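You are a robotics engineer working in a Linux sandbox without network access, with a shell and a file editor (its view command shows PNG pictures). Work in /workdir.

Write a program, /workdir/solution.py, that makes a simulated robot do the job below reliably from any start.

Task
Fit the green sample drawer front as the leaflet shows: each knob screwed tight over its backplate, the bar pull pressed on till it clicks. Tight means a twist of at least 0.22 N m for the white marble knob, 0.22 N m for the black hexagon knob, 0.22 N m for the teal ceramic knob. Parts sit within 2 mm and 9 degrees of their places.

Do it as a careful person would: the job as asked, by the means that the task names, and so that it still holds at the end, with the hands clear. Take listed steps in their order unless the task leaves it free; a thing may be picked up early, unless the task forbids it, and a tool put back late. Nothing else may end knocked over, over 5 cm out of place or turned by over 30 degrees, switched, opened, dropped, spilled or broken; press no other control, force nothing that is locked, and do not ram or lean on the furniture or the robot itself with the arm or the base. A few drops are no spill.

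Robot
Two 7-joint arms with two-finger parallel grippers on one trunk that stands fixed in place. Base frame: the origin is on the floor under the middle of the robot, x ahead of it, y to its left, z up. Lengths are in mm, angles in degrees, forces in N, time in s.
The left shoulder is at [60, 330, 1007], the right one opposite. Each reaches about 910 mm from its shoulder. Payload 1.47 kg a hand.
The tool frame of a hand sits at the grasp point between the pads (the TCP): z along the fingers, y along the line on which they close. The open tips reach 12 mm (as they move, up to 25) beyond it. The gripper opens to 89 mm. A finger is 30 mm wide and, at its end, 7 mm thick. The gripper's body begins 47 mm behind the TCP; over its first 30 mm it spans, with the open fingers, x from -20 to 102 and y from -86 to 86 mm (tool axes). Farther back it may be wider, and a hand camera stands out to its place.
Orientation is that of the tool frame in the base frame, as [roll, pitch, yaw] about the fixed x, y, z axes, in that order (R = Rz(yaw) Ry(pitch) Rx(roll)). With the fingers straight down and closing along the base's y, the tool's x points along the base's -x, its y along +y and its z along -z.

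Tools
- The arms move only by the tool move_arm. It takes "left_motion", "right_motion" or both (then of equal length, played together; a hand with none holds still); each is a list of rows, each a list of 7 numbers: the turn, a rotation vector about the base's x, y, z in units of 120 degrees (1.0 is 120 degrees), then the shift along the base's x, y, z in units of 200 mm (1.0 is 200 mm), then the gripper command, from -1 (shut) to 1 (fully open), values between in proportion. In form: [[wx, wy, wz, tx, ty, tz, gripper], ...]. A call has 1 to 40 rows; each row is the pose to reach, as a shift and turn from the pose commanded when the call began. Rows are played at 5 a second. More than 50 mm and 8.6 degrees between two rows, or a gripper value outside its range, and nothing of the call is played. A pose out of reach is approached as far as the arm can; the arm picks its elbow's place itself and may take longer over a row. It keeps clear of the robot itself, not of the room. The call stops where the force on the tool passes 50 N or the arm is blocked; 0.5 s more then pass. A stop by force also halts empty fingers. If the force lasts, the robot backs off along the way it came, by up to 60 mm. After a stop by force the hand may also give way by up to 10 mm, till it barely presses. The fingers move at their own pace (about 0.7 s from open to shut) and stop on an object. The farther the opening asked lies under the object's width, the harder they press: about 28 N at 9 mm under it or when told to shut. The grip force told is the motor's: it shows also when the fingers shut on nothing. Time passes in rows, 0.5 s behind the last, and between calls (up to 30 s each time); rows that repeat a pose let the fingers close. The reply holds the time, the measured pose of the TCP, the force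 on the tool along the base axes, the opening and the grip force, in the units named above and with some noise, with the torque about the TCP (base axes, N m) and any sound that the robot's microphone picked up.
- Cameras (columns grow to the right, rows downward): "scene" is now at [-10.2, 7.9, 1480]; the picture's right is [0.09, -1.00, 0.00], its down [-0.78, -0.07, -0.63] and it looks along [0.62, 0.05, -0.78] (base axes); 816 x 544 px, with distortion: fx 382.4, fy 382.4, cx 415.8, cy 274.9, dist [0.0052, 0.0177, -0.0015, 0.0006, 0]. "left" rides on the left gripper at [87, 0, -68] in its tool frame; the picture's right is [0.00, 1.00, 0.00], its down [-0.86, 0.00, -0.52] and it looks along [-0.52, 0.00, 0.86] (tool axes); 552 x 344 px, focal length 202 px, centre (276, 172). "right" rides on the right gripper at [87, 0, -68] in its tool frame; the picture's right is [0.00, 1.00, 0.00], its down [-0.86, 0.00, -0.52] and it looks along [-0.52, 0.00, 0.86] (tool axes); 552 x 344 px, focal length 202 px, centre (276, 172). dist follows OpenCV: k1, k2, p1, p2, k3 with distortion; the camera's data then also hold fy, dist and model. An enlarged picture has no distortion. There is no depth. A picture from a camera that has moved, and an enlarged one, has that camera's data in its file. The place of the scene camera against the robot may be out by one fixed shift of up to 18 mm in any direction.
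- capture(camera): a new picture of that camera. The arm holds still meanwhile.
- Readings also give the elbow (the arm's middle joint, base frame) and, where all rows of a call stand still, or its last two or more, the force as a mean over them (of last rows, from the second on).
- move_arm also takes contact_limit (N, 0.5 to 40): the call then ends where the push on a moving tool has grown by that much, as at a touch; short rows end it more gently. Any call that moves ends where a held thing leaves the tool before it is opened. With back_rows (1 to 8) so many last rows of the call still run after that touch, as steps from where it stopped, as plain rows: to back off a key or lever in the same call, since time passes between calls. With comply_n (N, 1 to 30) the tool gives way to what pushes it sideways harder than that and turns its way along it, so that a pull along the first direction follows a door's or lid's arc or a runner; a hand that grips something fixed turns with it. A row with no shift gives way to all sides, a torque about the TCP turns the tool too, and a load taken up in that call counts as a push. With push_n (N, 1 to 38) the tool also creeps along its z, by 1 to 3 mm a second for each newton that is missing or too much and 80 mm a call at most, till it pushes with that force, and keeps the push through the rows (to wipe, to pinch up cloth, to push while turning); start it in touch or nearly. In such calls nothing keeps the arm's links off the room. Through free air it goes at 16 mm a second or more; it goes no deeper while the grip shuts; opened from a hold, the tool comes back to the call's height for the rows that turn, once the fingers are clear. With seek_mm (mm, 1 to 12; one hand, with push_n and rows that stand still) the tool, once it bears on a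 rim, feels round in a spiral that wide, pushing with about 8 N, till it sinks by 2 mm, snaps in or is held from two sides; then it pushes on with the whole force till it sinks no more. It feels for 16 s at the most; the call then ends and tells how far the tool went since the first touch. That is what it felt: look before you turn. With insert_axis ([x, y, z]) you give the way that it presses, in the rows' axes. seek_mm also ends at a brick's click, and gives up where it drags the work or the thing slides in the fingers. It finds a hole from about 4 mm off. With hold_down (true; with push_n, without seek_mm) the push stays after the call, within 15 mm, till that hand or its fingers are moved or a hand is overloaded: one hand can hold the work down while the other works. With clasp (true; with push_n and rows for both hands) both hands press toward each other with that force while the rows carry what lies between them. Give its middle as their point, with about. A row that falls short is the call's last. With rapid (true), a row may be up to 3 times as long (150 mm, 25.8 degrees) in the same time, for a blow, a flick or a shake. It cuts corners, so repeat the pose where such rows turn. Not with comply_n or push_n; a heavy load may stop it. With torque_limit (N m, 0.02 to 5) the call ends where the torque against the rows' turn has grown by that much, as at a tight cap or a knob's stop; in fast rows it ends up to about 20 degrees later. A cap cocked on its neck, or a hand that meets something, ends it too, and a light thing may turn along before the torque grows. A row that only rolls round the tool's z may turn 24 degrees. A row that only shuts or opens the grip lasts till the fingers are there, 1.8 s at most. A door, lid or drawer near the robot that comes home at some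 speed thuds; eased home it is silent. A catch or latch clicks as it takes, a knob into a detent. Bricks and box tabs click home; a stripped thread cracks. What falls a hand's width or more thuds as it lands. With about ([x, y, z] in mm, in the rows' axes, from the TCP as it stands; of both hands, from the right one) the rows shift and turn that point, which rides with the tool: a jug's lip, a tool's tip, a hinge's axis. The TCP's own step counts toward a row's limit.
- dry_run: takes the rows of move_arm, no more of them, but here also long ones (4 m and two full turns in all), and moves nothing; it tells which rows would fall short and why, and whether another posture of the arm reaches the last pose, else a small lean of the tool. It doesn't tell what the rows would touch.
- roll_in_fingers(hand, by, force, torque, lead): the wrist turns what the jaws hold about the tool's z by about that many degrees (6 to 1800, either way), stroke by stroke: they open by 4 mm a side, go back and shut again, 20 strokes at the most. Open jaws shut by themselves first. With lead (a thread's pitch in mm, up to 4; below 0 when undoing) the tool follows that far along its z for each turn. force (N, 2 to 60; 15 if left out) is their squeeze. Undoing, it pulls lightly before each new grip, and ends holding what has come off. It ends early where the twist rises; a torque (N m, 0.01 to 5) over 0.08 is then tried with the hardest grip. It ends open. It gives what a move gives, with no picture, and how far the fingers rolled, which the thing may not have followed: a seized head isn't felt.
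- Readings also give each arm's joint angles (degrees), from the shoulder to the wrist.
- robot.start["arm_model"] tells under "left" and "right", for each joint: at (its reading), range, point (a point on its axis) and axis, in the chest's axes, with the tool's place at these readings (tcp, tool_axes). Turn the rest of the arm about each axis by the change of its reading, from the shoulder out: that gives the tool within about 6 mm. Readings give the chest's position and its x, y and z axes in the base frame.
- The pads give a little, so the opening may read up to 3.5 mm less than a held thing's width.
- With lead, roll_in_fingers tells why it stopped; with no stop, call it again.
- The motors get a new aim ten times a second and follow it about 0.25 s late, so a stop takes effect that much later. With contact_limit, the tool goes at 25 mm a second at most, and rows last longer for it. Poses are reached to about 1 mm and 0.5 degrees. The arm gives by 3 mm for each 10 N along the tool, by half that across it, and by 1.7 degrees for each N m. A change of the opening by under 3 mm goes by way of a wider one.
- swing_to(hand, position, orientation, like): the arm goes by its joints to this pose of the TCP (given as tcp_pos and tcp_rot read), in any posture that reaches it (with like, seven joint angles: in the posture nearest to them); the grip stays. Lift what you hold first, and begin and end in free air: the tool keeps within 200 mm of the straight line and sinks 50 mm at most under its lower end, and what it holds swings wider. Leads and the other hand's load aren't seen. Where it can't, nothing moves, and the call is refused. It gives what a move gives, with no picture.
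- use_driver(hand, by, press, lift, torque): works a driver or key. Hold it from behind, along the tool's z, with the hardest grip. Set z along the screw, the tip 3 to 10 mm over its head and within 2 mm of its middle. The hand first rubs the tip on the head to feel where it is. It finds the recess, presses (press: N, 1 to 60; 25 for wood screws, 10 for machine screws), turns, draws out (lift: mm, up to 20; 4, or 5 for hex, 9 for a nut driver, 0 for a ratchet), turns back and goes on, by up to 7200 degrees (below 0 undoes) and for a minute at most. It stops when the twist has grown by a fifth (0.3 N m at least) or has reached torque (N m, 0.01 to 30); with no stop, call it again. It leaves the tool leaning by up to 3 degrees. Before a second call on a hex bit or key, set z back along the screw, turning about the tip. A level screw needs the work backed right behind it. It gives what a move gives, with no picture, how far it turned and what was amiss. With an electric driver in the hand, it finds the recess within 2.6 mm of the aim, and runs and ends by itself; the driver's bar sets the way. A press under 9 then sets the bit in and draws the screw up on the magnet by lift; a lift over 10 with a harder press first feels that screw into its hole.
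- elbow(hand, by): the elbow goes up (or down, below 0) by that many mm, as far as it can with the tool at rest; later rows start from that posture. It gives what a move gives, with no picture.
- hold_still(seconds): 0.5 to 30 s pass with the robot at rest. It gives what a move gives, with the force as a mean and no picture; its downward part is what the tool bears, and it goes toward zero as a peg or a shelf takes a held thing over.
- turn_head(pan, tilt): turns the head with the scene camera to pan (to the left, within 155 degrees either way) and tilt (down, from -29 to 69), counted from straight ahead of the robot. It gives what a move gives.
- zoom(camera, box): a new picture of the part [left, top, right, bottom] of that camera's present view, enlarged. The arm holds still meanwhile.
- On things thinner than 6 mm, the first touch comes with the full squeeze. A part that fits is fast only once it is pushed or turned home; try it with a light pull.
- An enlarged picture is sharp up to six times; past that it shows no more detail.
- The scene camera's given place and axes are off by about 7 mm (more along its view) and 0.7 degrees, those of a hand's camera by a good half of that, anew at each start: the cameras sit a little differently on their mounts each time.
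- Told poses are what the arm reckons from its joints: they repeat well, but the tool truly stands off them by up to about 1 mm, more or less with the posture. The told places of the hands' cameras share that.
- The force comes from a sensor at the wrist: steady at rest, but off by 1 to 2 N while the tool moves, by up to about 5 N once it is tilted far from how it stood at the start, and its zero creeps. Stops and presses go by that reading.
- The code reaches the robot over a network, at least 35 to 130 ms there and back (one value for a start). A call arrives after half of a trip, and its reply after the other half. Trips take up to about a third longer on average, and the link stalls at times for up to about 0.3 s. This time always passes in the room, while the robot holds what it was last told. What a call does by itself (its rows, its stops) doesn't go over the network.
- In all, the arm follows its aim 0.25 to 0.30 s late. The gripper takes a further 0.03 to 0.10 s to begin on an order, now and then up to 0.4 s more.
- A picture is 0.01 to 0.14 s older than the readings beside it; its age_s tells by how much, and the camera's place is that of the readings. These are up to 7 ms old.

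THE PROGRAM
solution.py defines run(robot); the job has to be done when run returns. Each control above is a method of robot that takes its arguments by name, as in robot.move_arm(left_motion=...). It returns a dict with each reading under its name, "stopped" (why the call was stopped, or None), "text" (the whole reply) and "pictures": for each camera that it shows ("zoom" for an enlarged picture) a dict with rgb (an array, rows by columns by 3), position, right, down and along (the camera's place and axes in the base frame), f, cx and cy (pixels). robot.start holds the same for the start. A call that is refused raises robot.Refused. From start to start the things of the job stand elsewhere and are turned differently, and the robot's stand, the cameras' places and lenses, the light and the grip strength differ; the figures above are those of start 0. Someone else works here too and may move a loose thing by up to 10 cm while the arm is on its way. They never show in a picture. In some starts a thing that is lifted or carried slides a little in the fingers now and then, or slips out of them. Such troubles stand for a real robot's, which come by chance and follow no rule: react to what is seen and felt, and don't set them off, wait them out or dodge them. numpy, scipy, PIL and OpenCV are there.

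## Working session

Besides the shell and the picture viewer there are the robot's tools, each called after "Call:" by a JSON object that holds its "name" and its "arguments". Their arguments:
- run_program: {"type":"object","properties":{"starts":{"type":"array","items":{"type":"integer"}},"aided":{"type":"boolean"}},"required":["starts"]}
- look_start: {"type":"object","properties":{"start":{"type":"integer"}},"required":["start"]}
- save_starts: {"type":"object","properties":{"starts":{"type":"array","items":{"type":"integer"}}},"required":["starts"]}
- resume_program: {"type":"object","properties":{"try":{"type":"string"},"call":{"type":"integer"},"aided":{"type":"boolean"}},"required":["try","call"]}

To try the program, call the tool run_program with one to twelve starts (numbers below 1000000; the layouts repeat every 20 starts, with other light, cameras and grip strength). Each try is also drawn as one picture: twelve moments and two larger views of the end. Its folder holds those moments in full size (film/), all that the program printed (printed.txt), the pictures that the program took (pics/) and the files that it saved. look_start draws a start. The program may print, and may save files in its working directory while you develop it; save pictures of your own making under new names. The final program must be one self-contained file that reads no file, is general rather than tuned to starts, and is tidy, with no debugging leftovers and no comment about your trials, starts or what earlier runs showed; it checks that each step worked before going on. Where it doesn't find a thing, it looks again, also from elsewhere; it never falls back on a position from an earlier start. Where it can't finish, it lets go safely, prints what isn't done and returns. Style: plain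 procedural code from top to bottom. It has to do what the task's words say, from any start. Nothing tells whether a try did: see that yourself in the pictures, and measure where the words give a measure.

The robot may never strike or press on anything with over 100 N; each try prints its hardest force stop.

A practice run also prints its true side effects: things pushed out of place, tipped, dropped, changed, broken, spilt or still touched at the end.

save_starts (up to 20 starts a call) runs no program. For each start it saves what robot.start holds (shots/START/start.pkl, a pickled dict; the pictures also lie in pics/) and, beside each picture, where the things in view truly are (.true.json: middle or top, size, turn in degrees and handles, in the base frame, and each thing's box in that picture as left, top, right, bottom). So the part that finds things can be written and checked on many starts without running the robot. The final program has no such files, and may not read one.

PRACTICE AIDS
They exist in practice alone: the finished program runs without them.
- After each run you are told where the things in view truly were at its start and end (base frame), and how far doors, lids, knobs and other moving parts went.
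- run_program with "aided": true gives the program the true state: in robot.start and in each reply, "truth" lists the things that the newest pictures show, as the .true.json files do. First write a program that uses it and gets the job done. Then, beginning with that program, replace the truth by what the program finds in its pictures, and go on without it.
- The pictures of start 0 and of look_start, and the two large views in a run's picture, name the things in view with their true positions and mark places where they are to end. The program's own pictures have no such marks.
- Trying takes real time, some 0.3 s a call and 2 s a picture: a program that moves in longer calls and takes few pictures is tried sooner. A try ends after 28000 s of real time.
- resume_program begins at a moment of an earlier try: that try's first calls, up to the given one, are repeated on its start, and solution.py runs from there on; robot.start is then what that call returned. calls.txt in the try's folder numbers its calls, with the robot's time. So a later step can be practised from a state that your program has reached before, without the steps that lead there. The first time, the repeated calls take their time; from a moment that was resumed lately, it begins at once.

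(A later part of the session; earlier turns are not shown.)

View /tmp/second_looks.png

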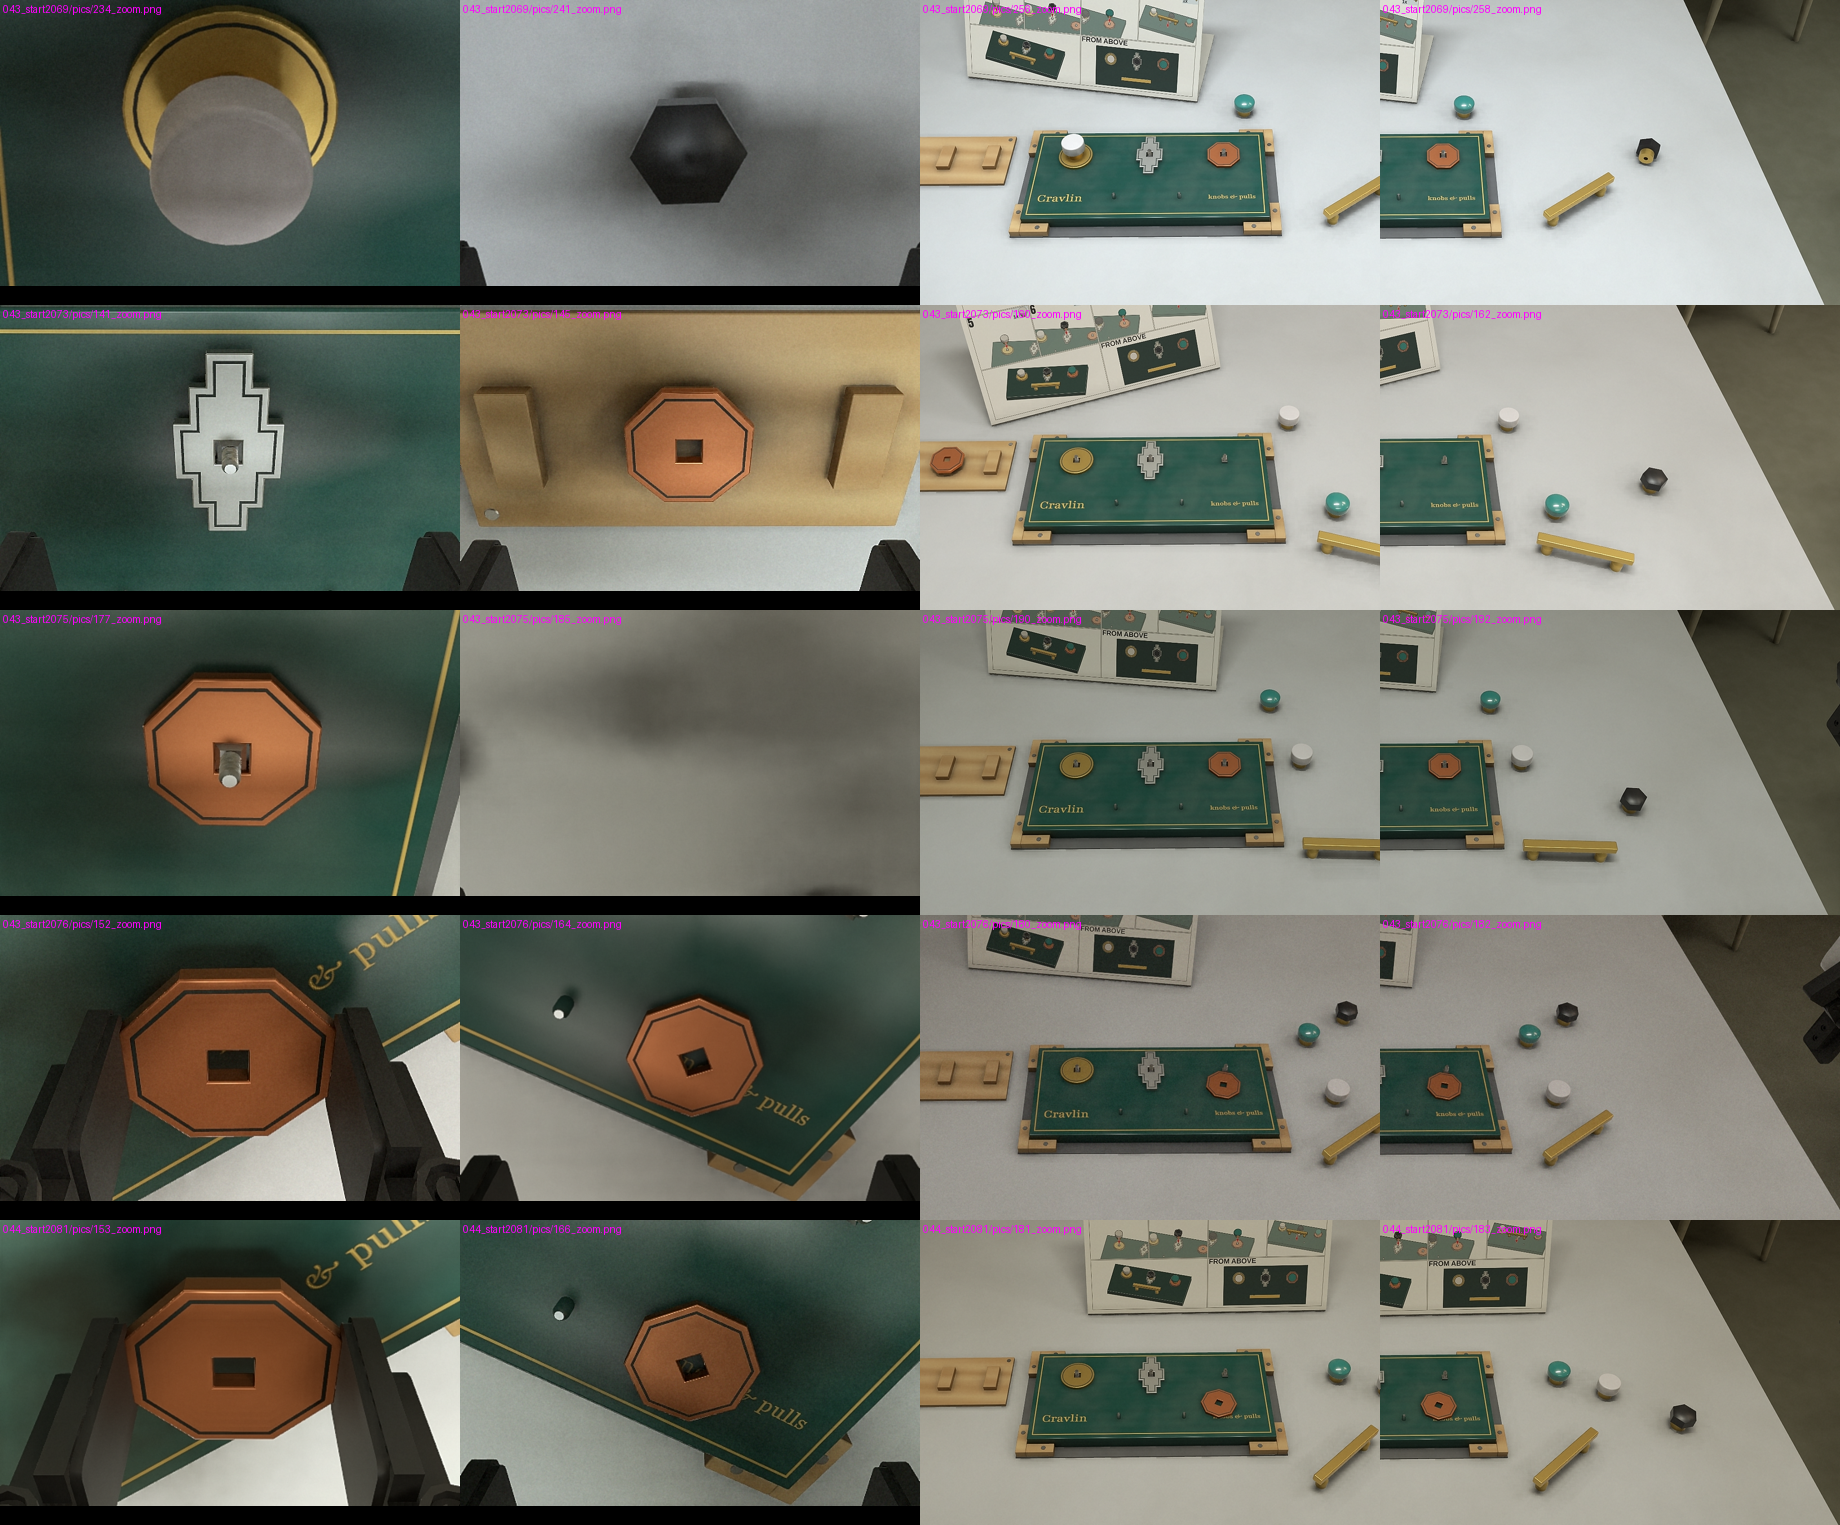

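```bash
cd /workdir && python3 - <<'EOF'
import glob,re
for d in sorted(glob.glob('runs/043_start*')+glob.glob('runs/044_start*')):
    s=''.join({'left':'H','right':'H','zoom':'z','scene':'S'}[p.split('_')[-1][:-4]]+p.split('/')[-1][:3]+' ' for p in sorted(glob.glob(d+'/pics/*.png')))
    t=[(x[0],int(x[1:])) for x in s.split()]
    n=sum(a[0]=='H' and b==('z',a[1]+1) and c==('z',a[1]+2) for a,b,c in zip(t,t[1:],t[2:]))
    print(d[-4:],'knob seating attempts',n,end=' | ')
EOF
echo; cmp solution.py runs/044_start2087/solution.py && echo "final file is the one that ran"; python3 dev/lint.py; grep -nE "open\(|truth|pickle|imwrite|\.save\(|TODO|debug" solution.py; grep -n "print(" solution.py
```

```text
2068 knob seating attempts 3 | 2069 knob seating attempts 3 | 2070 knob seating attempts 5 | 2071 knob seating attempts 3 | 2072 knob seating attempts 3 | 2073 knob seating attempts 3 | 2074 knob seating attempts 3 | 2075 knob seating attempts 5 | 2076 knob seating attempts 3 | 2077 knob seating attempts 3 | 2078 knob seating attempts 3 | 2079 knob seating attempts 3 | 2080 knob seating attempts 3 | 2081 knob seating attempts 3 | 2082 knob seating attempts 3 | 2083 knob seating attempts 3 | 2084 knob seating attempts 3 | 2085 knob seating attempts 3 | 2086 knob seating attempts 3 | 2087 knob seating attempts 4 | 
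final file is the one that ran
unused top: ['run']
dups set()
1566:        print('Fitted:', name)
1609:        print('Stopped:', trouble)
1610:        print('Not done:', ', '.join(still_to_fit(job)))
```

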